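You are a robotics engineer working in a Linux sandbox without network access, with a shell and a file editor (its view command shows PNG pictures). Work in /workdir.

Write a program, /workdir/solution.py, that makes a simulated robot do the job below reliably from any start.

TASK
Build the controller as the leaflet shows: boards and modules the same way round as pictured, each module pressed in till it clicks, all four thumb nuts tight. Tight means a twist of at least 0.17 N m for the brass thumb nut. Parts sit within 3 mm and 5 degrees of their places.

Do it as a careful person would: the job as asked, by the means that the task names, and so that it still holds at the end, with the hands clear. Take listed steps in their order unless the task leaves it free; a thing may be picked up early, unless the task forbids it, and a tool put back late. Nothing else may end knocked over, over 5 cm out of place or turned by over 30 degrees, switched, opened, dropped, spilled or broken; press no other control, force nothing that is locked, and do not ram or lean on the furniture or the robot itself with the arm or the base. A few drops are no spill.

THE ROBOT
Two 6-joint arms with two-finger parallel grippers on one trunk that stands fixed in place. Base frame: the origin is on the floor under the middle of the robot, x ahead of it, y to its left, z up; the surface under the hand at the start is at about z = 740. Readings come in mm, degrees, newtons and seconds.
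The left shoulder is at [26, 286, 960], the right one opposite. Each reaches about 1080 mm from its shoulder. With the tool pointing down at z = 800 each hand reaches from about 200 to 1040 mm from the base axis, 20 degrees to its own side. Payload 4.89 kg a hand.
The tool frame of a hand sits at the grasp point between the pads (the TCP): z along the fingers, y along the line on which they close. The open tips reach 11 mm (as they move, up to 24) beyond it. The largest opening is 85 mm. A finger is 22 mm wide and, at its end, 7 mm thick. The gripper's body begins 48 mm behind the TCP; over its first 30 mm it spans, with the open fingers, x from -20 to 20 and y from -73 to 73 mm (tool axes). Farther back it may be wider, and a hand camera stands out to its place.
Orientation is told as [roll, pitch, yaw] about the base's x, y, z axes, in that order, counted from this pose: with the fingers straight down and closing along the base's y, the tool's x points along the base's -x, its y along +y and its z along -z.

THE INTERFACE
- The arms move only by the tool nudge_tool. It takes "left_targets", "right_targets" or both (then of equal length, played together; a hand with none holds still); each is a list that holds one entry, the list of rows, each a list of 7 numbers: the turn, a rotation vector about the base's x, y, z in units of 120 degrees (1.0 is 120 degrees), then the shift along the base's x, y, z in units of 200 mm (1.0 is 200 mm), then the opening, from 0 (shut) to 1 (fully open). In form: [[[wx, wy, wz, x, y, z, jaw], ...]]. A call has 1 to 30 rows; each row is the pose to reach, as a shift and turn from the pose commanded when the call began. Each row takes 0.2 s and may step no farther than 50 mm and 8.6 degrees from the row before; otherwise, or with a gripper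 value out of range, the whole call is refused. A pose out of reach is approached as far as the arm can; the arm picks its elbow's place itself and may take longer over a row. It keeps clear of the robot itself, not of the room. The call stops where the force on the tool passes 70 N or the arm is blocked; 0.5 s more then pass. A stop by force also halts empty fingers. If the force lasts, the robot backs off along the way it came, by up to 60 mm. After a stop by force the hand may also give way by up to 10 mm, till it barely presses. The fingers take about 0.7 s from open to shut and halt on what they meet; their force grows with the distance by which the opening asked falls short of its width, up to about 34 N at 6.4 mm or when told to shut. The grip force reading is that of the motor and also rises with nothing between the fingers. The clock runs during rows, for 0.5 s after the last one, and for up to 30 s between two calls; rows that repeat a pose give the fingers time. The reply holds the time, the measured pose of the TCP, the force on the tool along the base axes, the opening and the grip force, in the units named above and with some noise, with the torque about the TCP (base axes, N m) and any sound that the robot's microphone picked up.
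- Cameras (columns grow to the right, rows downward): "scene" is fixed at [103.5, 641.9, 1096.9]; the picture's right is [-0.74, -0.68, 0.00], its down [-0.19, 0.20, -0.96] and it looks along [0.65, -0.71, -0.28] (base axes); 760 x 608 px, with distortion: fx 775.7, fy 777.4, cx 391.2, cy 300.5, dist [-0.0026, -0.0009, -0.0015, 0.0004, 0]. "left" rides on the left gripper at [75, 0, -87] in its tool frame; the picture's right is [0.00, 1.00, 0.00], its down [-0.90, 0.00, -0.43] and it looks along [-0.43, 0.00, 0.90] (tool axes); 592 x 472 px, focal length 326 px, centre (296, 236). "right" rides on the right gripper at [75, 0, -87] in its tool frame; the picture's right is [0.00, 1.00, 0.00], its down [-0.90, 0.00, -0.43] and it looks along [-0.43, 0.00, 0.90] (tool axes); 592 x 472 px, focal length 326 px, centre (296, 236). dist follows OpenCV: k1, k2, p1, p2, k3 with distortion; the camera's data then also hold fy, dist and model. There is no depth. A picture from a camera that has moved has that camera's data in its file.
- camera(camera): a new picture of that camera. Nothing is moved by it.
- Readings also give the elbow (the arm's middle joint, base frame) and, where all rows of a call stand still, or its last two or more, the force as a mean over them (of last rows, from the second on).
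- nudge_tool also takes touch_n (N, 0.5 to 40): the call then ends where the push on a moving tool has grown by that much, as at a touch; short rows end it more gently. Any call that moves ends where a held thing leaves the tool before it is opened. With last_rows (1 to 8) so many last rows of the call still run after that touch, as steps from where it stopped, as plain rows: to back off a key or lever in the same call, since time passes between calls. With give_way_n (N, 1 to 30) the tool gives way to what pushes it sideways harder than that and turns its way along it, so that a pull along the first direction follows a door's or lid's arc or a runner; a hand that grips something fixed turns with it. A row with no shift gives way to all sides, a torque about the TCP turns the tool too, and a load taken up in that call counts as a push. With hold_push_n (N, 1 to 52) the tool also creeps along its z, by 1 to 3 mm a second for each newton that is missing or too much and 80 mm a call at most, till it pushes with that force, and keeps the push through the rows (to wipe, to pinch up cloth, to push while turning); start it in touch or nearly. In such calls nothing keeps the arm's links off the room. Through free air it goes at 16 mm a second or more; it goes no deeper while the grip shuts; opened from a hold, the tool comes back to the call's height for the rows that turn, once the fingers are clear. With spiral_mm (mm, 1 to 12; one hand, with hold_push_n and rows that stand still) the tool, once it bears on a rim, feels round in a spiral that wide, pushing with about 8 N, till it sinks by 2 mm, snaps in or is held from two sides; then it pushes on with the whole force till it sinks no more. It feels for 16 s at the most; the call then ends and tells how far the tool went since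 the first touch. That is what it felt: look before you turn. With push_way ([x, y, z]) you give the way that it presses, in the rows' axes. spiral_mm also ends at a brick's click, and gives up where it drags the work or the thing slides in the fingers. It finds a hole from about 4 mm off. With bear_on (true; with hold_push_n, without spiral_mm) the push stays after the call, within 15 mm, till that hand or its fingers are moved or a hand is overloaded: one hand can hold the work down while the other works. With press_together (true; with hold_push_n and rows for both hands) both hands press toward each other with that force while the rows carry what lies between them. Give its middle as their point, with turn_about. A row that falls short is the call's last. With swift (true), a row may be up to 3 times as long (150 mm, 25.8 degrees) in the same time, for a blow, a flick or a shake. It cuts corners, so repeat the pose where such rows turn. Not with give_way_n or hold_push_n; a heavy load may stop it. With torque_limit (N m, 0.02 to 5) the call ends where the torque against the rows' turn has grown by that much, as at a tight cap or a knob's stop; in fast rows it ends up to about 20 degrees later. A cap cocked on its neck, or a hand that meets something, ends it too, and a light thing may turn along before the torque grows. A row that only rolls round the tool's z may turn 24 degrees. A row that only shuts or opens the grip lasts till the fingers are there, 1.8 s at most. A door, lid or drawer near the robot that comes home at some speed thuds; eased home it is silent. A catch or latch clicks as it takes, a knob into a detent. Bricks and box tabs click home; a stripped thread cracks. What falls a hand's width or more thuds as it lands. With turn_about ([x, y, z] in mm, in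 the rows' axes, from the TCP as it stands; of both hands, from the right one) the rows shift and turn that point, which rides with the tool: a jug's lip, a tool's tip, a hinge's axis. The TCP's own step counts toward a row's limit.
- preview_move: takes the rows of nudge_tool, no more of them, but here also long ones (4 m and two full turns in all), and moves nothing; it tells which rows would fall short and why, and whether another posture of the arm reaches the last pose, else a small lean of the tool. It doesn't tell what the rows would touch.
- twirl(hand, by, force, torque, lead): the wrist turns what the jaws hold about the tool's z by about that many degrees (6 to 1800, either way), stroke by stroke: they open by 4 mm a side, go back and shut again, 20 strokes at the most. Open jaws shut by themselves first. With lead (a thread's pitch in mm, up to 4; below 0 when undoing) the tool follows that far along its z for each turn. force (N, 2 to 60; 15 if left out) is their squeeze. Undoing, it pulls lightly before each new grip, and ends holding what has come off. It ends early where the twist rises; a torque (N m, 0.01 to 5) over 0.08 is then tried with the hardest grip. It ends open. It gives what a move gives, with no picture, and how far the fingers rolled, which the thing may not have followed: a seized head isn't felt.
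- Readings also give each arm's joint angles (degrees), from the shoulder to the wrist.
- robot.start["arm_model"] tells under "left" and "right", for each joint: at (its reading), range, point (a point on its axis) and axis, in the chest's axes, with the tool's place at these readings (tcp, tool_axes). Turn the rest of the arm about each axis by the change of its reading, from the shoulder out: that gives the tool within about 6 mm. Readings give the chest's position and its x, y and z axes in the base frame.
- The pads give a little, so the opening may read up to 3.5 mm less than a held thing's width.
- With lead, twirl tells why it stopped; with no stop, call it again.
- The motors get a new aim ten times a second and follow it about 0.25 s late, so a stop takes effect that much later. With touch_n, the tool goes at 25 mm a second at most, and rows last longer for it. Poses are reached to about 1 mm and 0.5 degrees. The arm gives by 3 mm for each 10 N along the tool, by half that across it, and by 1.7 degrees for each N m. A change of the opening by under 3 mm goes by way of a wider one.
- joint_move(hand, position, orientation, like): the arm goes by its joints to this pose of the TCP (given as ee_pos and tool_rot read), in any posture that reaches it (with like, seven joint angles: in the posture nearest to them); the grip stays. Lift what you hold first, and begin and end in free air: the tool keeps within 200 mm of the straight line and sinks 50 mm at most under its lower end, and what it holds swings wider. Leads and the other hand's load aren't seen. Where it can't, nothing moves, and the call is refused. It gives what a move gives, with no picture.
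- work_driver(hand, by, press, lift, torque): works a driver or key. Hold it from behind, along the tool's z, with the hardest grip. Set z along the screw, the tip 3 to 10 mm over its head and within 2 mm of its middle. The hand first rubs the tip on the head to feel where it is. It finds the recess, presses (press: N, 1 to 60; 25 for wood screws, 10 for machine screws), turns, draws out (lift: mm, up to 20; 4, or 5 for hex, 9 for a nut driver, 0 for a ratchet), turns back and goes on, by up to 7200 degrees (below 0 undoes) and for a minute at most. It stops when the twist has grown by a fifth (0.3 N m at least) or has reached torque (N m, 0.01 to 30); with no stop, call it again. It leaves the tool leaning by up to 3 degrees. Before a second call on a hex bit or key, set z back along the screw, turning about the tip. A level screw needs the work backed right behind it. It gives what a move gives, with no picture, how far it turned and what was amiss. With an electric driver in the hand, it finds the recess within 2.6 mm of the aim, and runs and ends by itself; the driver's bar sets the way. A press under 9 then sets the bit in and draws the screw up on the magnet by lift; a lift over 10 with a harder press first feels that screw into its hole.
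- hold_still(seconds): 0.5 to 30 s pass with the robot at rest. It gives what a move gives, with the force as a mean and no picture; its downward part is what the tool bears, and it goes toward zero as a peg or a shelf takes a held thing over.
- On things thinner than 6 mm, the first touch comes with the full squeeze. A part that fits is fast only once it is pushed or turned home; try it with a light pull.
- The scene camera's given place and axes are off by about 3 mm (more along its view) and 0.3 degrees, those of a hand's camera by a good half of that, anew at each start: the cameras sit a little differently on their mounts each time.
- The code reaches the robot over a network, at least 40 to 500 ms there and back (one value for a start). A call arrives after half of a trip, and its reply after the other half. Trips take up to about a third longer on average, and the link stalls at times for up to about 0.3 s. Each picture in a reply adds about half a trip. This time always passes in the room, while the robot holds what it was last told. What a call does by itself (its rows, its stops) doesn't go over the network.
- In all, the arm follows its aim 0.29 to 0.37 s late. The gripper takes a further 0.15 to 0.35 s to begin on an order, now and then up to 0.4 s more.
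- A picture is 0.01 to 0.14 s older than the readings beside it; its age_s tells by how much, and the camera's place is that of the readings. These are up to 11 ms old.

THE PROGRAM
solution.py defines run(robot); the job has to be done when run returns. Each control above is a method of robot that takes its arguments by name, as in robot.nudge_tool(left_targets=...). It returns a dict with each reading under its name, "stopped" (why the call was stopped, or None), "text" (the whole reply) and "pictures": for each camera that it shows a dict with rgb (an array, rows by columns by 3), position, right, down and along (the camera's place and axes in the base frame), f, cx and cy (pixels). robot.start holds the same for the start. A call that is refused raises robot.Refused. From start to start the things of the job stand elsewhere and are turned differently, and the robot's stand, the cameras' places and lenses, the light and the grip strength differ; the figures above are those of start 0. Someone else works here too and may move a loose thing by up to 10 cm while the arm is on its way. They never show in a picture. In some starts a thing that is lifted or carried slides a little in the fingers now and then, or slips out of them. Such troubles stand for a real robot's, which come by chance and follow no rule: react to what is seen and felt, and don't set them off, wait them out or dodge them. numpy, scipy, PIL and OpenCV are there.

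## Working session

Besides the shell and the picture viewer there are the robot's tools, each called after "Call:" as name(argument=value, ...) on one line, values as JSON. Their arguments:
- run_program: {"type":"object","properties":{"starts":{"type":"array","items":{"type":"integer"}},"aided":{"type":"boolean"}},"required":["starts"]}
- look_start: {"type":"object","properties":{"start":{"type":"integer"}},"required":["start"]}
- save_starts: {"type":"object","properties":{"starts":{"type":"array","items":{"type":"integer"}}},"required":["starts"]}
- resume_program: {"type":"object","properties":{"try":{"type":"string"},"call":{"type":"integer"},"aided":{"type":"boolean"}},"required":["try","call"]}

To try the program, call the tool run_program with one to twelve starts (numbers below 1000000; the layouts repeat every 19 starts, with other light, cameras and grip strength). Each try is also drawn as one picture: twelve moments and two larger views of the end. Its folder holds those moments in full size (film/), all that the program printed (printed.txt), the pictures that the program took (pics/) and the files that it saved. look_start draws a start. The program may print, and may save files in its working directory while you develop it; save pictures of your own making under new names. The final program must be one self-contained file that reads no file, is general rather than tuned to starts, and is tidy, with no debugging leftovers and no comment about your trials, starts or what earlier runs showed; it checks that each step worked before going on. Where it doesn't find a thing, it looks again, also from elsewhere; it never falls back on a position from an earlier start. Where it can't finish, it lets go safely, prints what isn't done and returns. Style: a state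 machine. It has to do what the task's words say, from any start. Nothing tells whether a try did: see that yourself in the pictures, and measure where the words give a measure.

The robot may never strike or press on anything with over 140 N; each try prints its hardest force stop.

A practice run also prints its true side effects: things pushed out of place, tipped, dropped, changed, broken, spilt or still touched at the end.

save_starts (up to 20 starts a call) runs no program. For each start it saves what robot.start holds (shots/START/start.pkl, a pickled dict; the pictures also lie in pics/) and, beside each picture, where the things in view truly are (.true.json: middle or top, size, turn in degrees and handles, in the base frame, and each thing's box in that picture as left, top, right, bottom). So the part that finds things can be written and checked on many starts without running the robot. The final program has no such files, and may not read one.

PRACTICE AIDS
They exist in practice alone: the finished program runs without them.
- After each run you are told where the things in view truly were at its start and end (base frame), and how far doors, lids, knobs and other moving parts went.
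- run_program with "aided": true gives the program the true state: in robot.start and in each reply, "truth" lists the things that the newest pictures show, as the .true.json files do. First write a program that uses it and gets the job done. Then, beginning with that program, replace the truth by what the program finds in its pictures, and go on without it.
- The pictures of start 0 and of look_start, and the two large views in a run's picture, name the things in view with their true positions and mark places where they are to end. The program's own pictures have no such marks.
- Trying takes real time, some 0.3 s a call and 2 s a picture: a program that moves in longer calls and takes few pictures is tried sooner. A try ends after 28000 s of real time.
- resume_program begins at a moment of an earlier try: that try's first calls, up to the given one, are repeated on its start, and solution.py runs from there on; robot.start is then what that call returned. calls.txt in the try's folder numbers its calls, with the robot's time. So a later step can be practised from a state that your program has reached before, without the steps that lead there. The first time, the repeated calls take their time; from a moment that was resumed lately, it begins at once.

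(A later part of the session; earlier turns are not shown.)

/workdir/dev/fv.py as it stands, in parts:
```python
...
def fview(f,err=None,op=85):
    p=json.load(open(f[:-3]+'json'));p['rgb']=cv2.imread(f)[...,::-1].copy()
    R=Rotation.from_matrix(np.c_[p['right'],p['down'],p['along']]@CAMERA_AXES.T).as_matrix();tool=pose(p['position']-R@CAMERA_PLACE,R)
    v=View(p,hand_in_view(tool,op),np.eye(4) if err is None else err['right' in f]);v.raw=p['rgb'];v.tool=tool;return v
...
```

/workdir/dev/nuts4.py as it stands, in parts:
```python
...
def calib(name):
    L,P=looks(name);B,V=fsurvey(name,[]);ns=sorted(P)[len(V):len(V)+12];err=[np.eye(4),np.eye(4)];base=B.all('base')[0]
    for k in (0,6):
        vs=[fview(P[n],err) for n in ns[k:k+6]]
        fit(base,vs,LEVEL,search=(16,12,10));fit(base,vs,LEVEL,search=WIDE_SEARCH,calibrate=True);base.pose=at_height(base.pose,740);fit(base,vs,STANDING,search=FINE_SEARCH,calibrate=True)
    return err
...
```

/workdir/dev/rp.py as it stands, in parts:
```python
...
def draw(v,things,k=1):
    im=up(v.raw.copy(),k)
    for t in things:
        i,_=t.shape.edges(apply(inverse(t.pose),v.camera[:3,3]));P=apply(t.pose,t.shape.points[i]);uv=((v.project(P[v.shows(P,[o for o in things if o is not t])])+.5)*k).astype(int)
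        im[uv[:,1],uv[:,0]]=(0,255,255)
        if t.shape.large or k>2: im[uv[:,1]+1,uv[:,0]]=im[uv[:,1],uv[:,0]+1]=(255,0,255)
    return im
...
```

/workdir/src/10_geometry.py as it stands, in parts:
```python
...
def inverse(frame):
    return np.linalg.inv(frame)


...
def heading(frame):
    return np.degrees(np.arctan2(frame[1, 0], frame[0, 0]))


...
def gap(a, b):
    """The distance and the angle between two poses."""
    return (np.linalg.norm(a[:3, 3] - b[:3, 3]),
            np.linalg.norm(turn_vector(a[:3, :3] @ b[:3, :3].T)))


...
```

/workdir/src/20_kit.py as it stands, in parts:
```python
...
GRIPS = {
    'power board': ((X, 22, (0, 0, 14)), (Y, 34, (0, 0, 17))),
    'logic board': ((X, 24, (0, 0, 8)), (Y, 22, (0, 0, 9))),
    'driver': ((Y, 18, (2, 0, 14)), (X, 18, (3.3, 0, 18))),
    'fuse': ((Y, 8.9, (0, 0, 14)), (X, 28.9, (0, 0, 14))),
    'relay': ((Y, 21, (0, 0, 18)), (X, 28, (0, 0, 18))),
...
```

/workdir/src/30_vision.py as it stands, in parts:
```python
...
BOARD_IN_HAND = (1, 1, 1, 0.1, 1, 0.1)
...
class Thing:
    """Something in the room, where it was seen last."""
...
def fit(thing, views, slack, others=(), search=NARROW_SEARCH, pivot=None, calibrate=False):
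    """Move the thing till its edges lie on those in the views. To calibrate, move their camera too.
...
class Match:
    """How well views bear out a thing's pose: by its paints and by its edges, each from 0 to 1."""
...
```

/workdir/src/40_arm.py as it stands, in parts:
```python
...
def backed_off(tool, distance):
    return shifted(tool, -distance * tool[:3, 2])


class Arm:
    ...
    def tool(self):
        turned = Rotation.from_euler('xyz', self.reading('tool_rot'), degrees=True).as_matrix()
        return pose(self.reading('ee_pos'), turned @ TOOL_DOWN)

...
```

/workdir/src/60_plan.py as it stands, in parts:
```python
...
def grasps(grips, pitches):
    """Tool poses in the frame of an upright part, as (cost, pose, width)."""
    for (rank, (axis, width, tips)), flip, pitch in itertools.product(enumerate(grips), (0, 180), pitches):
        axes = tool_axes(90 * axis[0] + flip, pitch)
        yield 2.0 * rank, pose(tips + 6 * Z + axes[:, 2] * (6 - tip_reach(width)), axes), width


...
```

Call:
run_program(starts=[3050,3051,3052,3053,3054,3055,3056,3057,3058,3059])

```text
start 3050: the program ran to its end; ended at 1647 s after 710 calls; force stops 0; side effects: none; picture: runs/031_start3050/film.png
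truly, at the start (base frame, mm): controller base middle [668.0, 40.0, 775.0], turned -90.0 degrees; power board middle [546.0, 338.0, 769.0], turned 25.0 degrees; logic board middle [720.0, 289.0, 765.0], turned -100.0 degrees; long red spacer middle [803.0, 33.0, 763.0], turned 128.0 degrees; long red spacer middle [504.0, -1.0, 763.0], turned -77.0 degrees; long red spacer middle [871.0, -252.0, 763.0], turned -3.0 degrees; long red spacer middle [493.0, -287.0, 763.0], turned 124.0 degrees; motor driver module middle [450.0, -224.0, 753.0], turned 107.0 degrees; motor driver module middle [602.0, -348.0, 753.0], turned 1.0 degrees; plug-in relay middle [598.0, -208.0, 762.0], turned 52.0 degrees; blade fuse middle [692.0, -111.0, 758.0], turned -91.0 degrees; processor module middle [613.0, -90.0, 754.0], turned 74.0 degrees; radio module middle [533.0, -362.0, 750.0], turned 172.0 degrees; terminal plug middle [470.0, -149.0, 752.0], turned 61.0 degrees; terminal plug middle [666.0, -340.0, 752.0], turned -101.0 degrees; brass thumb nut middle [545.0, -2.0, 746.0], turned 47.0 degrees
truly, at the end (base frame, mm): controller base middle [667.0, 40.0, 775.0], turned -90.0 degrees; power board middle [668.0, 39.0, 771.0], turned -90.0 degrees; logic board middle [665.0, 40.0, 814.0], turned -90.0 degrees; long red spacer middle [709.0, -32.0, 780.0], turned -150.0 degrees; long red spacer middle [626.0, 112.0, 780.0], turned -37.0 degrees; long red spacer middle [625.0, -32.0, 780.0], turned 147.0 degrees; motor driver module middle [647.0, 82.0, 772.0], turned -90.0 degrees; plug-in relay middle [687.0, -3.0, 777.0], turned -90.0 degrees; blade fuse middle [645.0, -3.0, 773.0], turned -90.0 degrees; processor module middle [667.0, 79.0, 817.0], turned -90.0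 degrees; radio module middle [670.0, 1.0, 816.0], turned -90.0 degrees; terminal plug middle [706.0, 59.0, 819.0], turned -91.0 degrees; terminal plug middle [705.0, 21.0, 819.0], turned -90.0 degrees; brass thumb nut middle [709.0, 112.0, 811.0], turned 127.0 degrees; brass thumb nut middle [709.0, -32.0, 811.0], turned 98.0 degrees; brass thumb nut middle [625.0, -32.0, 811.0], turned -21.0 degrees
Setback in carry: stopped in row 7 (left hand): the held thing left the tool; the commanded pose is now the measured one
Setback in carry: stopped in row 18 (right hand): the held thing left the tool; the commanded pose is now the measured one
The controller is built.

start 3051: the program ran to its end; ended at 1705 s after 685 calls; force stops 0; side effects: none; picture: runs/031_start3051/film.png
truly, at the start (base frame, mm): controller base middle [618.0, 1.0, 775.0], turned 90.0 degrees; power board middle [562.0, 194.0, 770.0], turned -89.0 degrees; logic board middle [757.0, 316.0, 762.0], turned 77.0 degrees; long red spacer middle [814.0, -15.0, 763.0], turned 77.0 degrees; long red spacer middle [903.0, -314.0, 763.0], turned -155.0 degrees; long red spacer middle [582.0, -295.0, 767.0], turned 178.0 degrees; long red spacer middle [862.0, -268.0, 763.0], turned 117.0 degrees; motor driver module middle [508.0, -258.0, 753.0], turned -149.0 degrees; motor driver module middle [892.0, -379.0, 753.0], turned -67.0 degrees; plug-in relay middle [737.0, -213.0, 762.0], turned 14.0 degrees; blade fuse middle [780.0, -103.0, 754.0], turned 92.0 degrees; processor module middle [656.0, -424.0, 750.0], turned 32.0 degrees; radio module middle [386.0, -217.0, 750.0], turned -75.0 degrees; terminal plug middle [756.0, -452.0, 752.0], turned -91.0 degrees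; terminal plug middle [729.0, -40.0, 752.0], turned 1.0 degrees; brass thumb nut middle [627.0, -186.0, 750.0], turned -159.0 degrees
truly, at the end (base frame, mm): controller base middle [616.0, 3.0, 775.0], turned 90.0 degrees; power board middle [617.0, 4.0, 771.0], turned 90.0 degrees; logic board middle [619.0, 3.0, 814.0], turned 90.0 degrees; long red spacer middle [575.0, -69.0, 780.0], turned 98.0 degrees; long red spacer middle [658.0, 75.0, 780.0], turned -88.0 degrees; long red spacer middle [574.0, 75.0, 780.0], turned 151.0 degrees; long red spacer middle [659.0, -69.0, 780.0], turned 102.0 degrees; motor driver module middle [596.0, -39.0, 772.0], turned 91.0 degrees; plug-in relay middle [598.0, 46.0, 777.0], turned 90.0 degrees; processor module middle [617.0, -36.0, 817.0], turned 90.0 degrees; radio module middle [614.0, 42.0, 816.0], turned 90.0 degrees; terminal plug middle [578.0, 22.0, 819.0], turned 90.0 degrees; terminal plug middle [578.0, -16.0, 819.0], turned 91.0 degrees; brass thumb nut middle [658.0, 75.0, 811.0], turned -111.0 degrees; brass thumb nut middle [574.0, 75.0, 811.0], turned 101.0 degrees; brass thumb nut middle [575.0, -69.0, 811.0], turned -171.0 degrees
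Setback in approach: the driver is no longer where it was
The controller is built.

start 3052: the program ran to its end; ended at 1593 s after 627 calls; force stops 0; side effects: none; picture: runs/031_start3052/film.png
truly, at the start (base frame, mm): controller base middle [607.0, -16.0, 775.0], turned -100.0 degrees; power board middle [554.0, 287.0, 770.0], turned -95.0 degrees; logic board middle [700.0, 294.0, 765.0], turned -94.0 degrees; long red spacer middle [719.0, 22.0, 763.0], turned 98.0 degrees; long red spacer middle [499.0, -118.0, 763.0], turned 1.0 degrees; long red spacer middle [576.0, -350.0, 767.0], turned 116.0 degrees; long red spacer middle [832.0, -237.0, 763.0], turned 118.0 degrees; motor driver module middle [860.0, -393.0, 753.0], turned -159.0 degrees; motor driver module middle [515.0, -202.0, 757.0], turned 87.0 degrees; plug-in relay middle [496.0, -72.0, 758.0], turned 169.0 degrees; blade fuse middle [495.0, -397.0, 754.0], turned -14.0 degrees; processor module middle [408.0, -199.0, 750.0], turned 112.0 degrees; radio module middle [737.0, -113.0, 750.0], turned 48.0 degrees; terminal plug middle [569.0, -420.0, 752.0], turned -93.0 degrees; terminal plug middle [747.0, -46.0, 752.0], turned -8.0 degrees; brass thumb nut middle [495.0, 65.0, 746.0], turned 61.0 degrees
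truly, at the end (base frame, mm): controller base middle [604.0, -14.0, 775.0], turned -100.0 degrees; power board middle [604.0, -13.0, 771.0], turned -100.0 degrees; logic board middle [601.0, -14.0, 814.0], turned -101.0 degrees; long red spacer middle [632.0, -92.0, 780.0], turned -163.0 degrees; long red spacer middle [549.0, -78.0, 780.0], turned 84.0 degrees; long red spacer middle [576.0, 64.0, 780.0], turned 83.0 degrees; plug-in relay middle [615.0, -59.0, 777.0], turned -100.0 degrees; processor module middle [610.0, 24.0, 817.0], turned -101.0 degrees; radio module middle [599.0, -53.0, 816.0], turned -101.0 degrees; terminal plug middle [637.0, -40.0, 819.0], turned -101.0 degrees; terminal plug middle [644.0, -3.0, 819.0], turned -101.0 degrees; brass thumb nut middle [658.0, 49.0, 811.0], turned 155.0 degrees; brass thumb nut middle [632.0, -92.0, 811.0], turned 158.0 degrees; brass thumb nut middle [549.0, -77.0, 811.0], turned 78.0 degrees; brass thumb nut middle [575.0, 65.0, 811.0], turned 138.0 degrees; board tray middle [625.0, 271.0, 747.0], turned -85.0 degrees
The controller is built.

start 3053: the program ran to its end; ended at 1653 s after 675 calls; force stops 0; side effects: none; picture: runs/031_start3053/film.png
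truly, at the start (base frame, mm): controller base middle [711.0, 58.0, 775.0], turned -11.0 degrees; power board middle [546.0, 306.0, 768.0], turned 146.0 degrees; logic board middle [748.0, 289.0, 765.0], turned -86.0 degrees; long red spacer middle [906.0, -257.0, 763.0], turned 159.0 degrees; long red spacer middle [791.0, -377.0, 763.0], turned -63.0 degrees; long red spacer middle [865.0, -211.0, 763.0], turned -61.0 degrees; long red spacer middle [742.0, -373.0, 763.0], turned -38.0 degrees; motor driver module middle [608.0, -172.0, 757.0], turned -33.0 degrees; motor driver module middle [675.0, -273.0, 757.0], turned -25.0 degrees; plug-in relay middle [616.0, -330.0, 758.0], turned -65.0 degrees; blade fuse middle [510.0, 100.0, 754.0], turned 58.0 degrees; processor module middle [758.0, -190.0, 754.0], turned 93.0 degrees; radio module middle [503.0, -159.0, 750.0], turned -137.0 degrees; terminal plug middle [441.0, -14.0, 752.0], turned 107.0 degrees; terminal plug middle [756.0, -231.0, 756.0], turned -114.0 degrees; brass thumb nut middle [728.0, -329.0, 746.0], turned 7.0 degrees
truly, at the end (base frame, mm): controller base middle [710.0, 59.0, 775.0], turned -10.0 degrees; power board middle [709.0, 60.0, 771.0], turned -10.0 degrees; logic board middle [709.0, 56.0, 814.0], turned -10.0 degrees; long red spacer middle [631.0, 30.0, 780.0], turned 110.0 degrees; long red spacer middle [646.0, 113.0, 780.0], turned -76.0 degrees; motor driver module middle [664.0, 46.0, 772.0], turned -10.0 degrees; blade fuse middle [748.0, 29.0, 773.0], turned -10.0 degrees; processor module middle [671.0, 65.0, 817.0], turned -10.0 degrees; radio module middle [748.0, 54.0, 816.0], turned -9.0 degrees; terminal plug middle [698.0, 100.0, 819.0], turned -10.0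 degrees; terminal plug middle [735.0, 93.0, 819.0], turned -10.0 degrees; brass thumb nut middle [773.0, 5.0, 811.0], turned 68.0 degrees; brass thumb nut middle [631.0, 30.0, 811.0], turned 45.0 degrees; brass thumb nut middle [646.0, 113.0, 811.0], turned -122.0 degrees; brass thumb nut middle [788.0, 87.0, 811.0], turned -112.0 degrees; board tray middle [685.0, 285.0, 747.0], turned -86.0 degrees
Setback in approach: the spacer lies otherwise than it seemed
Setback in approach: the processor lies otherwise than it seemed
The controller is built.

start 3054: the program ran to its end; ended at 1647 s after 704 calls; force stops 0; side effects: none; picture: runs/031_start3054/film.png
truly, at the start (base frame, mm): controller base middle [688.0, -43.0, 775.0], turned -171.0 degrees; power board middle [519.0, 168.0, 764.0], turned -73.0 degrees; logic board middle [671.0, 297.0, 765.0], turned -89.0 degrees; long red spacer middle [662.0, -392.0, 763.0], turned 10.0 degrees; long red spacer middle [659.0, -444.0, 763.0], turned -88.0 degrees; long red spacer middle [661.0, -258.0, 767.0], turned -75.0 degrees; long red spacer middle [825.0, -462.0, 763.0], turned 18.0 degrees; motor driver module middle [611.0, -422.0, 753.0], turned 71.0 degrees; motor driver module middle [942.0, -351.0, 753.0], turned -12.0 degrees; plug-in relay middle [867.0, -330.0, 758.0], turned 178.0 degrees; blade fuse middle [452.0, -79.0, 754.0], turned -20.0 degrees; processor module middle [513.0, -275.0, 750.0], turned 161.0 degrees; radio module middle [648.0, 84.0, 750.0], turned 174.0 degrees; terminal plug middle [777.0, -244.0, 756.0], turned -111.0 degrees; terminal plug middle [721.0, 82.0, 752.0], turned -12.0 degrees; brass thumb nut middle [688.0, -198.0, 750.0],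 turned 39.0 degrees
truly, at the end (base frame, mm): controller base middle [689.0, -42.0, 775.0], turned -170.0 degrees; power board middle [689.0, -42.0, 771.0], turned -170.0 degrees; logic board middle [688.0, -39.0, 814.0], turned -170.0 degrees; long red spacer middle [611.0, -13.0, 780.0], turned 12.0 degrees; long red spacer middle [625.0, -95.0, 780.0], turned 12.0 degrees; plug-in relay middle [650.0, -68.0, 777.0], turned -170.0 degrees; blade fuse middle [643.0, -27.0, 773.0], turned -170.0 degrees; processor module middle [727.0, -34.0, 817.0], turned -170.0 degrees; radio module middle [651.0, -51.0, 816.0], turned -170.0 degrees; terminal plug middle [715.0, -75.0, 819.0], turned -169.0 degrees; terminal plug middle [677.0, -82.0, 819.0], turned -170.0 degrees; brass thumb nut middle [753.0, 12.0, 811.0], turned 66.0 degrees; brass thumb nut middle [625.0, -95.0, 811.0], turned 73.0 degrees; brass thumb nut middle [767.0, -70.0, 811.0], turned -74.0 degrees; brass thumb nut middle [611.0, -13.0, 811.0], turned -46.0 degrees; board tray middle [659.0, 248.0, 747.0], turned -84.0 degrees
Setback in approach: the nut is no longer where it was
Setback in approach: the nut is no longer where it was
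Setback in start_nut: stopped in row 7 (right hand): the held thing left the tool; the commanded pose is now the measured one
The controller is built.

start 3055: the program ran to its end; ended at 1722 s after 698 calls; force stops 0; side effects: none; picture: runs/031_start3055/film.png
truly, at the start (base frame, mm): controller base middle [719.0, 62.0, 775.0], turned 22.0 degrees; power board middle [602.0, 324.0, 770.0], turned 73.0 degrees; logic board middle [778.0, 295.0, 765.0], turned -104.0 degrees; long red spacer middle [924.0, -257.0, 763.0], turned -130.0 degrees; long red spacer middle [552.0, -283.0, 763.0], turned 77.0 degrees; long red spacer middle [563.0, 63.0, 763.0], turned 165.0 degrees; long red spacer middle [741.0, -118.0, 767.0], turned -2.0 degrees; motor driver module middle [886.0, -351.0, 753.0], turned 110.0 degrees; motor driver module middle [815.0, -103.0, 757.0], turned 174.0 degrees; plug-in relay middle [600.0, -378.0, 758.0], turned -84.0 degrees; blade fuse middle [460.0, -309.0, 754.0], turned 141.0 degrees; processor module middle [698.0, -69.0, 750.0], turned -70.0 degrees; radio module middle [492.0, -202.0, 750.0], turned -174.0 degrees; terminal plug middle [776.0, -153.0, 756.0], turned 124.0 degrees; terminal plug middle [532.0, -363.0, 752.0], turned -38.0 degrees; brass thumb nut middle [495.0, 134.0, 746.0], turned 22.0 degrees
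truly, at the end (base frame, mm): controller base middle [720.0, 63.0, 775.0], turned 22.0 degrees; power board middle [720.0, 63.0, 771.0], turned 22.0 degrees; logic board middle [720.0, 60.0, 814.0], turned 22.0 degrees; long red spacer middle [669.0, -3.0, 780.0], turned -45.0 degrees; long red spacer middle [637.0, 75.0, 780.0], turned -157.0 degrees; motor driver module middle [674.0, 67.0, 772.0], turned 22.0 degrees; motor driver module middle [689.0, 28.0, 772.0], turned 22.0 degrees; processor module middle [683.0, 48.0, 817.0], turned 22.0 degrees; radio module middle [755.0, 79.0, 816.0], turned 21.0 degrees; terminal plug middle [688.0, 91.0, 819.0], turned 22.0 degrees; terminal plug middle [723.0, 105.0, 819.0], turned 22.0 degrees; brass thumb nut middle [771.0, 128.0, 811.0], turned 112.0 degrees; brass thumb nut middle [637.0, 76.0, 811.0], turned -59.0 degrees; brass thumb nut middle [802.0, 50.0, 811.0], turned -138.0 degrees; brass thumb nut middle [668.0, -3.0, 811.0], turned -175.0 degrees
Setback in approach: the fuse lies otherwise than it seemed
Setback in approach: the processor is no longer where it was
The controller is built.

start 3056: the program ran to its end; ended at 1499 s after 646 calls; force stops 0; side effects: none; picture: runs/031_start3056/film.png
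truly, at the start (base frame, mm): controller base middle [708.0, 62.0, 775.0], turned 6.0 degrees; power board middle [542.0, 362.0, 768.0], turned 79.0 degrees; logic board middle [684.0, 365.0, 765.0], turned 95.0 degrees; long red spacer middle [444.0, -194.0, 763.0], turned -134.0 degrees; long red spacer middle [960.0, -207.0, 763.0], turned -12.0 degrees; long red spacer middle [862.0, -183.0, 763.0], turned 61.0 degrees; long red spacer middle [543.0, -312.0, 763.0], turned 73.0 degrees; motor driver module middle [438.0, -34.0, 753.0], turned 109.0 degrees; motor driver module middle [621.0, -363.0, 753.0], turned 121.0 degrees; plug-in relay middle [613.0, -261.0, 762.0], turned 165.0 degrees; blade fuse middle [528.0, 2.0, 754.0], turned -97.0 degrees; processor module middle [595.0, -66.0, 752.0], turned -169.0 degrees; radio module middle [828.0, -367.0, 750.0], turned 20.0 degrees; terminal plug middle [750.0, -252.0, 756.0], turned -84.0 degrees; terminal plug middle [551.0, 107.0, 752.0], turned 51.0 degrees; brass thumb nut middle [436.0, -291.0, 746.0], turned -176.0 degrees
truly, at the end (base frame, mm): controller base middle [706.0, 62.0, 775.0], turned 6.0 degrees; power board middle [706.0, 63.0, 771.0], turned 6.0 degrees; logic board middle [706.0, 60.0, 814.0], turned 7.0 degrees; long red spacer middle [629.0, 96.0, 780.0], turned -174.0 degrees; long red spacer middle [639.0, 12.0, 780.0], turned -56.0 degrees; motor driver module middle [662.0, 79.0, 772.0], turned 6.0 degrees; motor driver module middle [667.0, 38.0, 772.0], turned 6.0 degrees; blade fuse middle [752.0, 45.0, 773.0], turned 6.0 degrees; processor module middle [667.0, 58.0, 818.0], turned 6.0 degrees; radio module middle [744.0, 69.0, 816.0], turned 7.0 degrees; terminal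 plug middle [683.0, 98.0, 819.0], turned 6.0 degrees; terminal plug middle [720.0, 103.0, 819.0], turned 6.0 degrees; brass thumb nut middle [630.0, 96.0, 811.0], turned -9.0 degrees; brass thumb nut middle [782.0, 29.0, 811.0], turned -80.0 degrees; brass thumb nut middle [639.0, 13.0, 811.0], turned 46.0 degrees; brass thumb nut middle [773.0, 112.0, 811.0], turned 0.0 degrees
Setback in approach: the relay is no longer where it was
Setback in approach: the spacer lies otherwise than it seemed
The controller is built.

start 3057: the program ran to its end; ended at 1672 s after 714 calls; force stops 0; side effects: none; picture: runs/031_start3057/film.png
truly, at the start (base frame, mm): controller base middle [668.0, 33.0, 775.0], turned -89.0 degrees; power board middle [553.0, 260.0, 770.0], turned 61.0 degrees; logic board middle [722.0, 372.0, 765.0], turned -78.0 degrees; long red spacer middle [503.0, -209.0, 763.0], turned -115.0 degrees; long red spacer middle [599.0, -204.0, 767.0], turned -138.0 degrees; long red spacer middle [481.0, -14.0, 763.0], turned -110.0 degrees; long red spacer middle [671.0, -422.0, 763.0], turned -79.0 degrees; motor driver module middle [785.0, -15.0, 753.0], turned -67.0 degrees; motor driver module middle [709.0, -372.0, 753.0], turned 42.0 degrees; plug-in relay middle [459.0, -167.0, 758.0], turned -102.0 degrees; blade fuse middle [818.0, -343.0, 754.0], turned 29.0 degrees; processor module middle [829.0, -192.0, 749.0], turned -10.0 degrees; radio module middle [600.0, -136.0, 754.0], turned 83.0 degrees; terminal plug middle [569.0, 20.0, 752.0], turned -24.0 degrees; terminal plug middle [556.0, 80.0, 752.0], turned -98.0 degrees; brass thumb nut middle [785.0, 125.0, 746.0], turned -170.0 degrees
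truly, at the end (base frame, mm): controller base middle [667.0, 34.0, 775.0], turned -90.0 degrees; power board middle [666.0, 34.0, 771.0], turned -90.0 degrees; logic board middle [664.0, 34.0, 814.0], turned -90.0 degrees; long red spacer middle [624.0, -38.0, 780.0], turned -90.0 degrees; long red spacer middle [709.0, 106.0, 780.0], turned -35.0 degrees; long red spacer middle [708.0, -39.0, 780.0], turned 146.0 degrees; long red spacer middle [625.0, 106.0, 780.0], turned -88.0 degrees; motor driver module middle [646.0, 76.0, 772.0], turned -90.0 degrees; plug-in relay middle [685.0, -9.0, 777.0], turned -91.0 degrees; blade fuse middle [643.0, -8.0, 773.0], turned -90.0 degrees; processor module middle [666.0, 73.0, 817.0], turned -90.0 degrees; radio module middle [669.0, -5.0, 816.0], turned -91.0 degrees; terminal plug middle [705.0, 15.0, 819.0], turned -91.0 degrees; terminal plug middle [705.0, 52.0, 819.0], turned -91.0 degrees; brass thumb nut middle [709.0, 106.0, 811.0], turned -85.0 degrees; brass thumb nut middle [708.0, -38.0, 811.0], turned 93.0 degrees
Setback in carry: stopped in row 13 (right hand): the held thing left the tool; the commanded pose is now the measured one
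Setback in approach: the nut lies otherwise than it seemed
The controller is built.

start 3058: the program ran to its end; ended at 2888 s after 1037 calls; force stops 0; side effects: none; picture: runs/031_start3058/film.png
truly, at the start (base frame, mm): controller base middle [706.0, -3.0, 775.0], turned -95.0 degrees; power board middle [617.0, 308.0, 770.0], turned 138.0 degrees; logic board middle [778.0, 259.0, 765.0], turned -92.0 degrees; long red spacer middle [817.0, -352.0, 767.0], turned 139.0 degrees; long red spacer middle [534.0, -63.0, 763.0], turned -166.0 degrees; long red spacer middle [514.0, 1.0, 763.0], turned 148.0 degrees; long red spacer middle [847.0, -2.0, 763.0], turned -73.0 degrees; motor driver module middle [922.0, -309.0, 753.0], turned -65.0 degrees; motor driver module middle [900.0, -383.0, 753.0], turned 84.0 degrees; plug-in relay middle [655.0, -437.0, 758.0], turned 178.0 degrees; blade fuse middle [598.0, -23.0, 754.0], turned 164.0 degrees; processor module middle [637.0, -315.0, 754.0], turned -156.0 degrees; radio module middle [785.0, -314.0, 754.0], turned 75.0 degrees; terminal plug middle [684.0, -179.0, 756.0], turned 83.0 degrees; terminal plug middle [596.0, 51.0, 752.0], turned 31.0 degrees; brass thumb nut middle [758.0, -424.0, 746.0], turned 171.0 degrees
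truly, at the end (base frame, mm): controller base middle [693.0, -12.0, 775.0], turned -94.0 degrees; power board middle [693.0, -13.0, 771.0], turned -94.0 degrees; logic board middle [690.0, -13.0, 814.0], turned -94.0 degrees; long red spacer middle [656.0, 63.0, 780.0], turned 126.0 degrees; long red spacer middle [740.0, 57.0, 780.0], turned -125.0 degrees; long red spacer middle [646.0, -80.0, 780.0], turned -43.0 degrees; motor driver module middle [717.0, 28.0, 772.0], turned -94.0 degrees; motor driver module middle [675.0, 30.0, 772.0], turned -94.0 degrees; blade fuse middle [667.0, -54.0, 773.0], turned -94.0 degrees; processor module middle [695.0, 26.0, 817.0], turned -94.0 degrees; radio module middle [692.0, -52.0, 816.0], turned -94.0 degrees; terminal plug middle [732.0, 3.0, 819.0], turned -94.0 degrees; terminal plug middle [730.0, -35.0, 819.0], turned -94.0 degrees; brass thumb nut middle [646.0, -81.0, 811.0], turned -91.0 degrees; brass thumb nut middle [729.0, -87.0, 811.0], turned 54.0 degrees; brass thumb nut middle [740.0, 57.0, 811.0], turned 50.0 degrees
Setback in approach: the driver is no longer where it was
Setback in approach: the driver is no longer where it was
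Setback in carry: stopped in row 10 (right hand): the held thing left the tool; the commanded pose is now the measured one
Setback in carry: stopped in row 9 (left hand): the held thing left the tool; the commanded pose is now the measured one
Setback in carry: the logic board is not held as it should be
Setback in carry: the logic board is not held as it should be
Setback in carry: the logic board is not held as it should be
Setback in carry: the logic board is not held as it should be
Setback in carry: the logic board is not held as it should be
Setback in carry: the logic board is not held as it should be
Setback in carry: the logic board is not held as it should be
Setback in carry: the logic board is not held as it should be
Setback in approach: the logic board lies otherwise than it seemed
Setback in tighten: the nut does not get tight
Setback in approach: the nut lies otherwise than it seemed
The controller is built.

start 3059: the program ran to its end; ended at 1930 s after 727 calls; force stops 0; side effects: none; picture: runs/031_start3059/film.png
truly, at the start (base frame, mm): controller base middle [668.0, 40.0, 775.0], turned -90.0 degrees; power board middle [502.0, 157.0, 756.0], turned -67.0 degrees; logic board middle [742.0, 298.0, 765.0], turned -90.0 degrees; long red spacer middle [488.0, -163.0, 763.0], turned 134.0 degrees; long red spacer middle [766.0, -390.0, 763.0], turned 168.0 degrees; long red spacer middle [737.0, -138.0, 767.0], turned -17.0 degrees; long red spacer middle [652.0, -74.0, 763.0], turned 26.0 degrees; motor driver module middle [652.0, -379.0, 753.0], turned 146.0 degrees; motor driver module middle [888.0, -289.0, 753.0], turned 116.0 degrees; plug-in relay middle [884.0, -227.0, 758.0], turned 25.0 degrees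; blade fuse middle [603.0, -133.0, 758.0], turned 29.0 degrees; processor module middle [467.0, -40.0, 750.0], turned 51.0 degrees; radio module middle [778.0, -106.0, 754.0], turned -80.0 degrees; terminal plug middle [792.0, 115.0, 752.0], turned 30.0 degrees; terminal plug middle [797.0, 3.0, 752.0], turned -171.0 degrees; brass thumb nut middle [554.0, -353.0, 746.0], turned -163.0 degrees
truly, at the end (base frame, mm): controller base middle [665.0, 39.0, 775.0], turned -91.0 degrees; power board middle [664.0, 40.0, 771.0], turned -91.0 degrees; logic board middle [661.0, 40.0, 814.0], turned -91.0 degrees; long red spacer middle [706.0, -34.0, 780.0], turned 83.0 degrees; long red spacer middle [622.0, -32.0, 780.0], turned -150.0 degrees; long red spacer middle [624.0, 113.0, 780.0], turned -34.0 degrees; motor driver module middle [644.0, 83.0, 772.0], turned -91.0 degrees; plug-in relay middle [682.0, -3.0, 777.0], turned -91.0 degrees; blade fuse middle [640.0, -3.0, 773.0], turned -91.0 degrees; processor module middle [664.0, 79.0, 817.0], turned -91.0 degrees; radio module middle [666.0, 1.0, 816.0], turned -91.0 degrees; terminal plug middle [702.0, 59.0, 819.0], turned -91.0 degrees; terminal plug middle [702.0, 21.0, 819.0], turned -91.0 degrees; brass thumb nut middle [622.0, -32.0, 811.0], turned -111.0 degrees; brass thumb nut middle [708.0, 111.0, 811.0], turned 99.0 degrees; brass thumb nut middle [706.0, -33.0, 811.0], turned -87.0 degrees
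Setback in carry: stopped in row 11 (right hand): the held thing left the tool; the commanded pose is now the measured one
Setback in approach: no hand can get at the plug
Setback in approach: no hand can get at the plug
Setback in approach: no hand can get at the plug
Setback in approach: no hand can get at the plug
The controller is built.
```

```bash
cd /workdir; export OMP_NUM_THREADS=1; cat /tmp/m2.py; ls runs/031_start3058/film; for r in runs/031*; do echo $r $(awk '{d=$2-p; p=$2; if($4=="twirl") printf "%.0f ", d}' $r/calls.txt); done
```

```text
import sys;sys.path.insert(0,'/workdir')
import cv2,json,numpy as np
from dev.fin import looks
E={3012:(664,39,-90),3013:(613,2,91),3014:(605,-17,-99),3015:(708,58,-11),3016:(686,-44,-171),3017:(718,64,22),3018:(704,63,6),3019:(669,28,-89),3020:(704,-1,-95),3021:(666,40,-90),3022:(598,34,-20),3023:(697,39,-131)}
def rect(f,e,z):
    im=cv2.imread(f);j=json.load(open(f[:-3]+'json'));a=np.radians(e[2]);u,v=np.meshgrid(np.linspace(-100,100,300),np.linspace(75,-75,225))
    P=np.dstack([e[0]+u*np.cos(a)-v*np.sin(a),e[1]+u*np.sin(a)+v*np.cos(a),u*0+z])-j['position'];d=(P@j['along']).clip(1)
    return cv2.remap(im,np.float32(j['f']*(P@j['right'])/d+j['cx']),np.float32(j['f']*(P@j['down'])/d+j['cy']),cv2.INTER_CUBIC),np.array(j['position'])
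def share(im,h):
    H=cv2.cvtColor(im,cv2.COLOR_BGR2HSV);return ((abs(H[...,0].astype(int)-h)<14)&(H[...,1]>80)&(H[...,2]>50)).mean()
T=[]
for s,e in E.items():
    L,P=looks(f'021_start{s}');N=sorted(P);tw=[int(l[0]) for l in L if l[3]=='twirl']
    C=[rect(P[n],e,765) for n in [n for n in N if n<tw[0]][-16:]]
    low=max(C,key=lambda c:share(c[0],75)*(np.linalg.norm(c[1][:2]-e[:2])<150))[0]
    top=rect(P[N[-3]],e,812)[0];last=cv2.resize(cv2.imread(P[N[-1]])[:400],(300,225))
    t=np.vstack([low,top,last]);cv2.putText(t,str(s),(3,14),0,.5,(0,255,255),2);T.append(t)
cv2.imwrite('v/end021.png',np.vstack([np.hstack(T[:6]),np.hstack(T[6:])]))
import glob
F=[cv2.resize(cv2.imread(sorted(glob.glob(f'runs/021_start{s}/film/*'))[-1]),(450,360)) for s in E]
cv2.imwrite('v/end021b.png',np.vstack([np.hstack(F[i:i+4]) for i in (0,4,8)]))
00_0s.png
01_54s.png
02_143s.png
03_240s.png
04_372s.png
05_575s.png
06_874s.png
07_1089s.png
08_1374s.png
09_1701s.png
10_2531s.png
11_2888s.png
runs/031_start3050 64 60 64 60 64 61 64 69
runs/031_start3051 69 75 66 65 15 66 65 51 67 67 39
runs/031_start3052 67 62 66 62 68 61 67 62
runs/031_start3053 67 62 66 62 66 62 66 62
runs/031_start3054 65 59 65 60 65 60 65 60
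runs/031_start3055 65 61 66 60 64 61 66 61
runs/031_start3056 64 60 64 59 64 60 65 60
runs/031_start3057 65 60 65 60 65 60 65 60
runs/031_start3058 65 66 30 31 66 66 62 38 65 64 68 72 64 76 69 66 62 61 66 64
runs/031_start3059 68 64 68 77 72 15 67 77 62 14 66 74
```

View /workdir/runs/031_start3058/film.png

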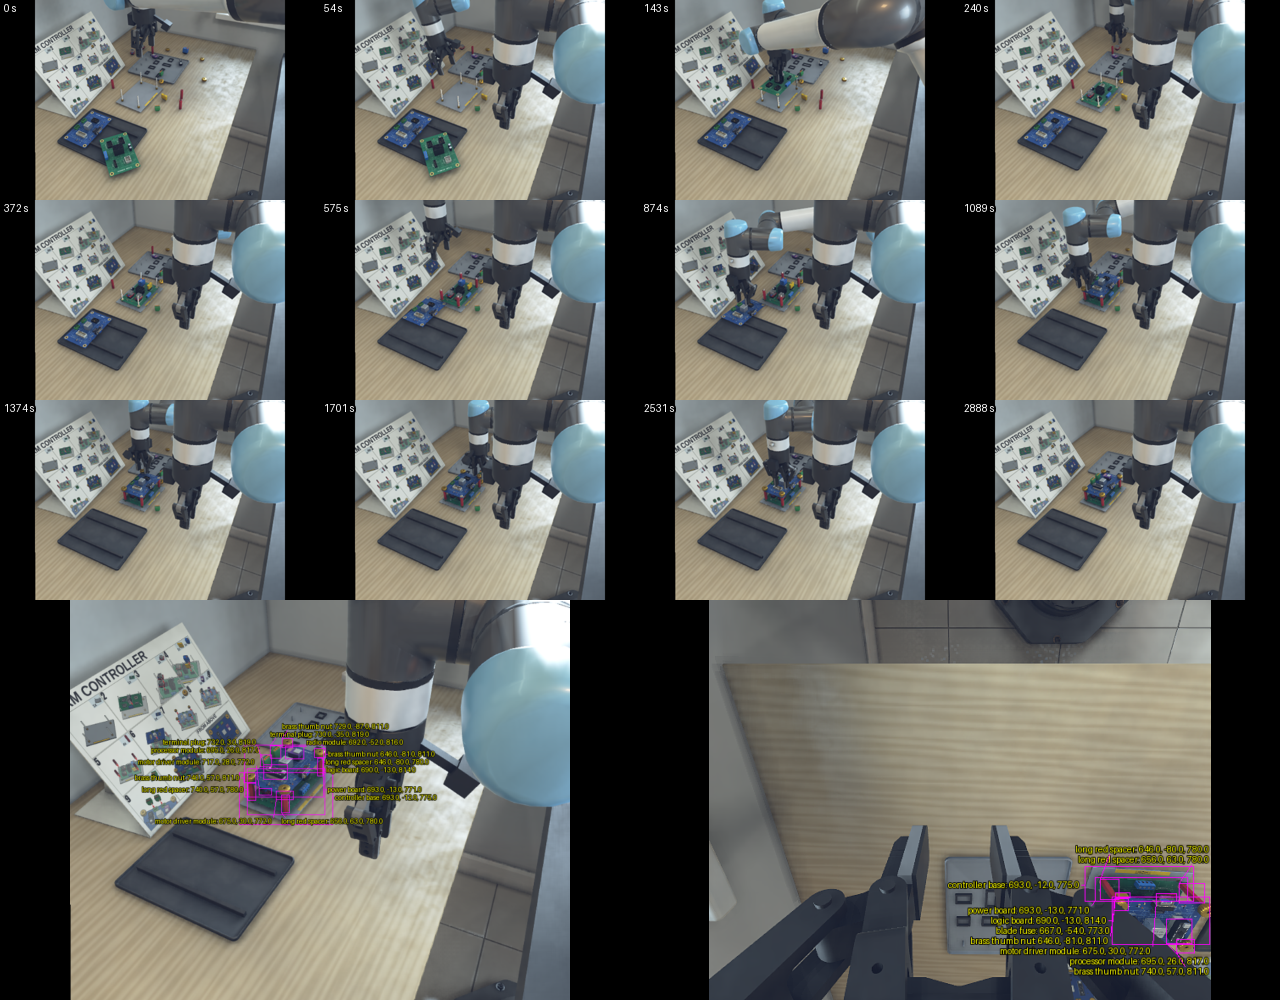

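```bash
cd /workdir; export OMP_NUM_THREADS=1; a=$(awk '$2>520{print $1;exit}' runs/031_start3058/calls.txt); b=$(awk '$2>1080{print $1;exit}' runs/031_start3058/calls.txt); python -m dev.fin 031_start3058 $a $b | grep CAM | sed 's/CAM//; s/.png tool//' | paste - - - | cut -c1-170
sed -i "s/^E=.*/E={3050:(667,40,-90),3051:(616,3,90),3052:(604,-14,-100),3053:(710,59,-10),3054:(689,-42,-170),3055:(720,63,22),3056:(706,62,6),3057:(667,34,-90),3058:(693,-12,-94),3059:(665,39,-91)}/; s/021_start/031_start/g; s/T\[:6\]/T[:5]/; s/T\[6:\]/T[5:]/; /^import glob/,\$d" /tmp/m2.py; python /tmp/m2.py
```

```text
#326  368_right [702.3  40.6 896. ]	#328  370_right [672.7  71.5 890.3]	#339  381_right [672.3  71.9 848.4]
#342  385_left [842.3 355.3 913.9]	#344  387_left [777.2 260.4 866.6]	#357  401_right [775.4   2.5 946. ]
#359  403_right [ 800.1 -128.2  851.5]	#361  405_right [637.4 177.5 895.9]	#363  407_right [782.7 143.2 862.5]
#373  417_right [557.4  27.8 914.8]	#375  419_right [588.3  19.9 955.3]	#377  422_right [468.4  19.2 955.5]
#379  424_right [698.7  -9.4 874.7]	#382  427_right [782.3 148.  807.9]	#393  438_right [638.4 177.7 898.4]
#395  440_right [781.9 142.2 865.3]	#405  451_right [549.3  15.2 914.4]	#407  453_right [697.6 -11.9 870.5]
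#410  456_right [782.7 148.9 804.2]	#421  467_right [639.4 176.8 891.2]	#423  470_right [784.3 139.6 858.1]
#433  480_right [547.6  15.1 914.7]	#435  482_right [698.2 -12.9 870. ]	#438  485_right [784.3 145.4 803.7]
#449  497_right [639.  178.5 893.2]	#451  499_right [783.6 137.6 860.7]	#461  509_right [547.6  14.9 915.3]
#463  511_right [698.5 -12.2 870.4]	#466  514_right [784.  146.1 803.6]	#477  526_right [641.4 178.6 896.4]
#479  528_right [785.5 137.6 862.6]	#489  538_right [549.1  17.7 916.4]	#491  540_right [697.5 -11.4 871.3]
#494  543_right [786.3 147.5 804.7]	#505  555_right [641.  178.1 896.6]	#507  557_right [786.4 138.3 862.9]
#517  567_right [549.   14.6 914.6]	#519  569_right [698.5 -13.3 870.5]	#522  572_right [784.8 146.4 802.1]
#533  583_right [642.5 177.8 897.2]	#535  586_right [786.8 137.2 864.2]	#545  596_right [548.3  15.4 913.5]
#547  598_right [697.8 -11.5 870.1]	#550  601_right [787.1 146.3 802.3]	#561  612_right [642.3 178.7 898. ]
#563  614_right [787.9 138.3 864.5]	#573  625_right [548.4  15.5 913.7]	#575  627_right [697.9 -11.1 869.8]
#578  630_right [788.5 146.8 802.9]	#589  641_right [644.9 176.6 895.5]	#591  643_right [788.7 137.4 862.7]
#593  645_right [703.2 204.7 883.6]	#595  647_right [789.2 138.9 858.1]	#605  658_right [765.8 -13.9 965.7]
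#607  660_right [696.4 -11.  870.6]	#619  672_right [711.6 -10.4 960.7]	#621  674_right [ 576.9 -235.4  826.6]
#623  676_right [ 479.  -228.3  805.8]	#633  687_right [696.   23.8 886.1]	#635  689_right [741.9  57.  865.7]
#651  705_right [742.6  57.7 875.3]		
```

View /workdir/v/end021.png

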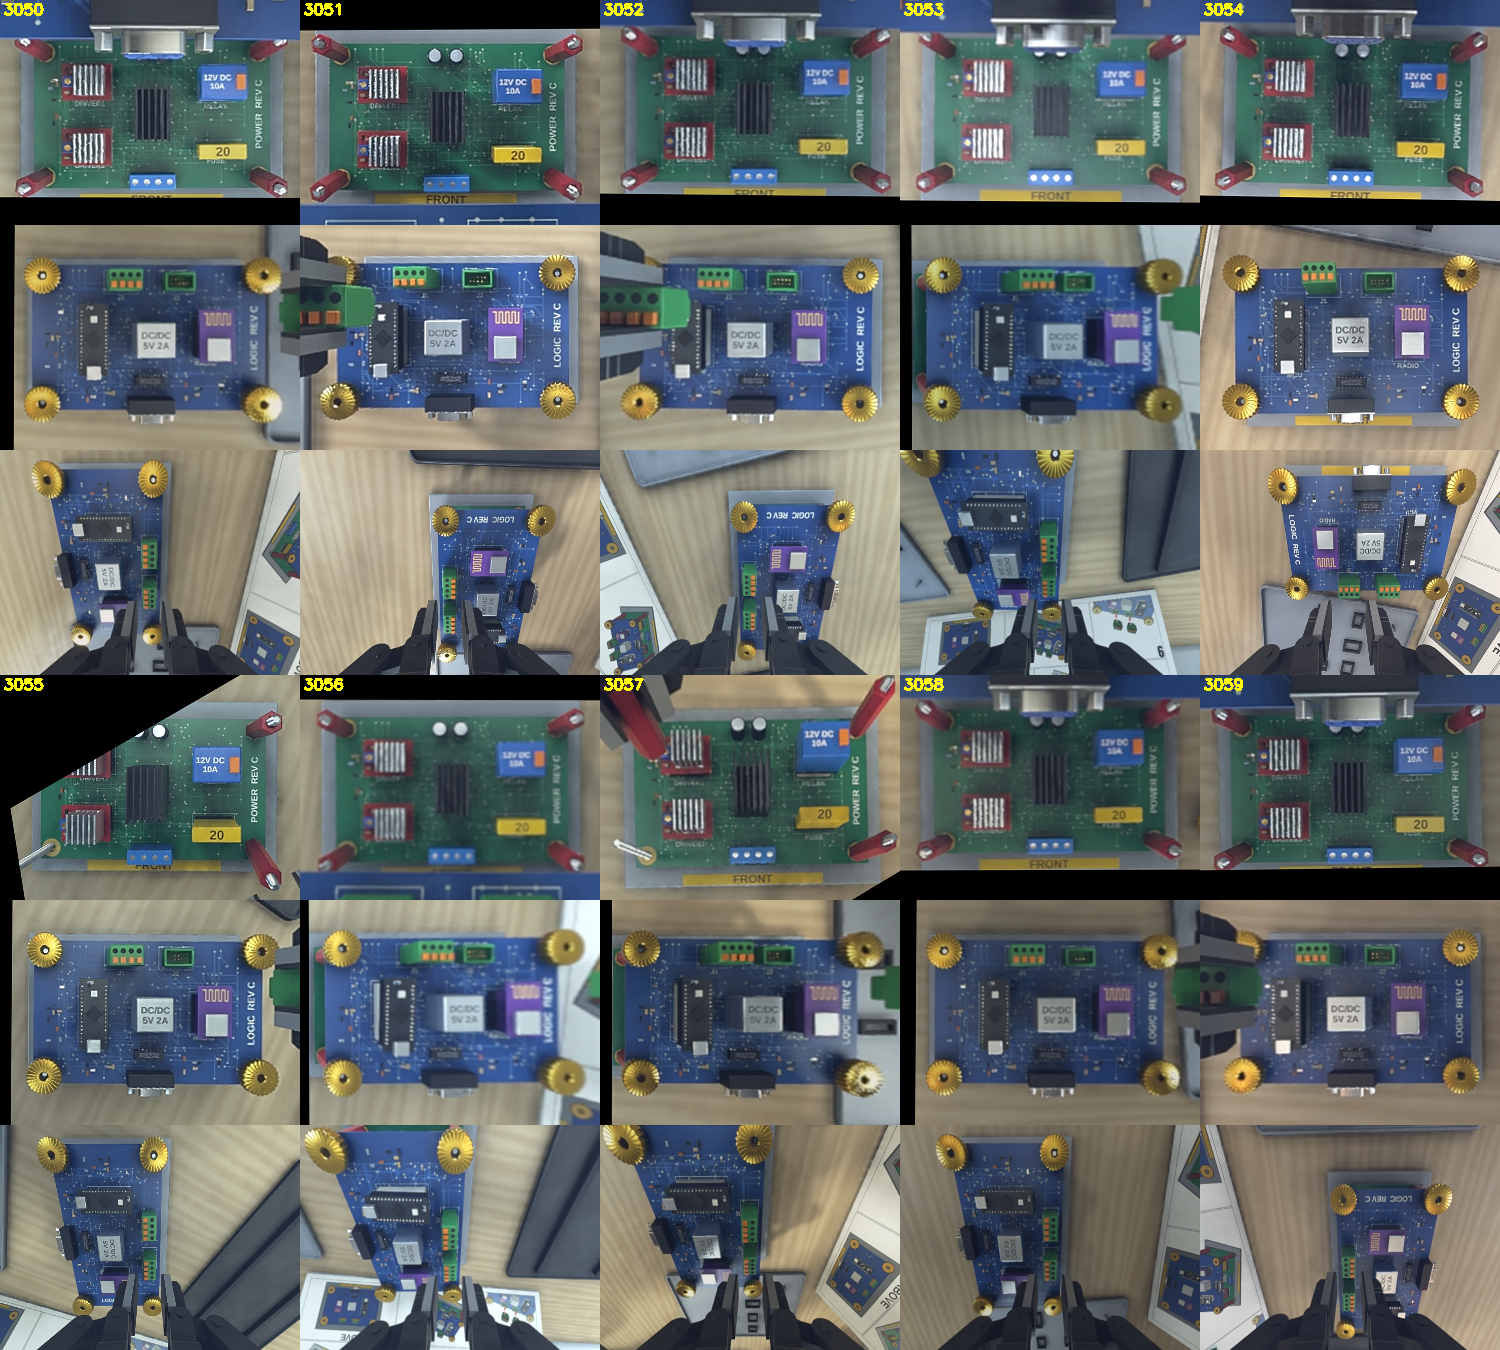

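```bash
cd /workdir; export OMP_NUM_THREADS=1; cat > /tmp/lb.py <<'E'
from dev.nuts4 import *
name='031_start3058';err=calib(name);d=f'runs/{name}/pics/';print(err[1][:3,3])
ims=[]
for f in ('424','453','627','660'):
    v=fview(d+f+'_right.png',err,23);best=None
    for _,g,w in grasps(GRIPS['logic board'],(0,)):
        t=Thing('logic board',v.tool@inverse(g));h=t.pose;fit(t,[v],BOARD_IN_HAND,pivot=backed_off(v.tool,-18));m=Match(t,[v]);print(f,round(heading(g)),w,fm(m),np.round(gap(h,t.pose),1))
        if best is None or m.paints>best[0]: best=m.paints,t
    ims.append(draw(v,[best[1]],1))
ims+=[fview(d+f+'_right.png').raw for f in('417','407')]
cv2.imwrite('v/lb.png',np.vstack([np.hstack(ims[i:i+3]) for i in (0,3)])[...,::-1])
E
python - < /tmp/lb.py
```

```text
[ 0.04 -0.82 -2.1 ]
424 -90 24 (0.26,0.14,looks 0.82,q 0.03,s -194,False) [0.9 0.1]
424 90 24 (0.29,0.14,looks 0.82,q 0.03,s -182,False) [0.9 0.2]
424 180 22 (0.31,0.19,looks 0.81,q 0.05,s -169,False) [0.3 1. ]
424 0 22 (0.37,0.17,looks 0.82,q 0.06,s -42,False) [1.2 0.4]
453 -90 24 (0.32,0.16,looks 0.82,q 0.04,s -115,False) [0.6 0.1]
453 90 24 (0.31,0.18,looks 0.84,q 0.05,s -169,False) [1. 1.]
453 180 22 (0.45,0.22,looks 0.82,q 0.09,s 539,False) [1.5 0.3]
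453 0 22 (0.65,0.34,looks 0.82,q 0.19,s 1330,False) [2.2 1.3]
627 -90 24 (0.32,0.19,looks 0.83,q 0.05,s -132,False) [1.8 1.1]
627 90 24 (0.32,0.17,looks 0.82,q 0.05,s -147,False) [0.5 0.1]
627 180 22 (0.46,0.25,looks 0.82,q 0.10,s 577,False) [2.  0.7]
627 0 22 (0.64,0.39,looks 0.82,q 0.22,s 1405,False) [2.1 0.9]
660 -90 24 (0.77,0.62,looks 0.82,q 0.41,s 2877,True) [0.7 0.6]
660 90 24 (0.47,0.45,looks 0.82,q 0.18,s 1421,False) [0.8 1.8]
660 180 22 (0.30,0.30,looks 0.82,q 0.08,s -249,False) [0.6 0. ]
660 0 22 (0.27,0.30,looks 0.82,q 0.07,s -262,False) [0.4 0.5]
```

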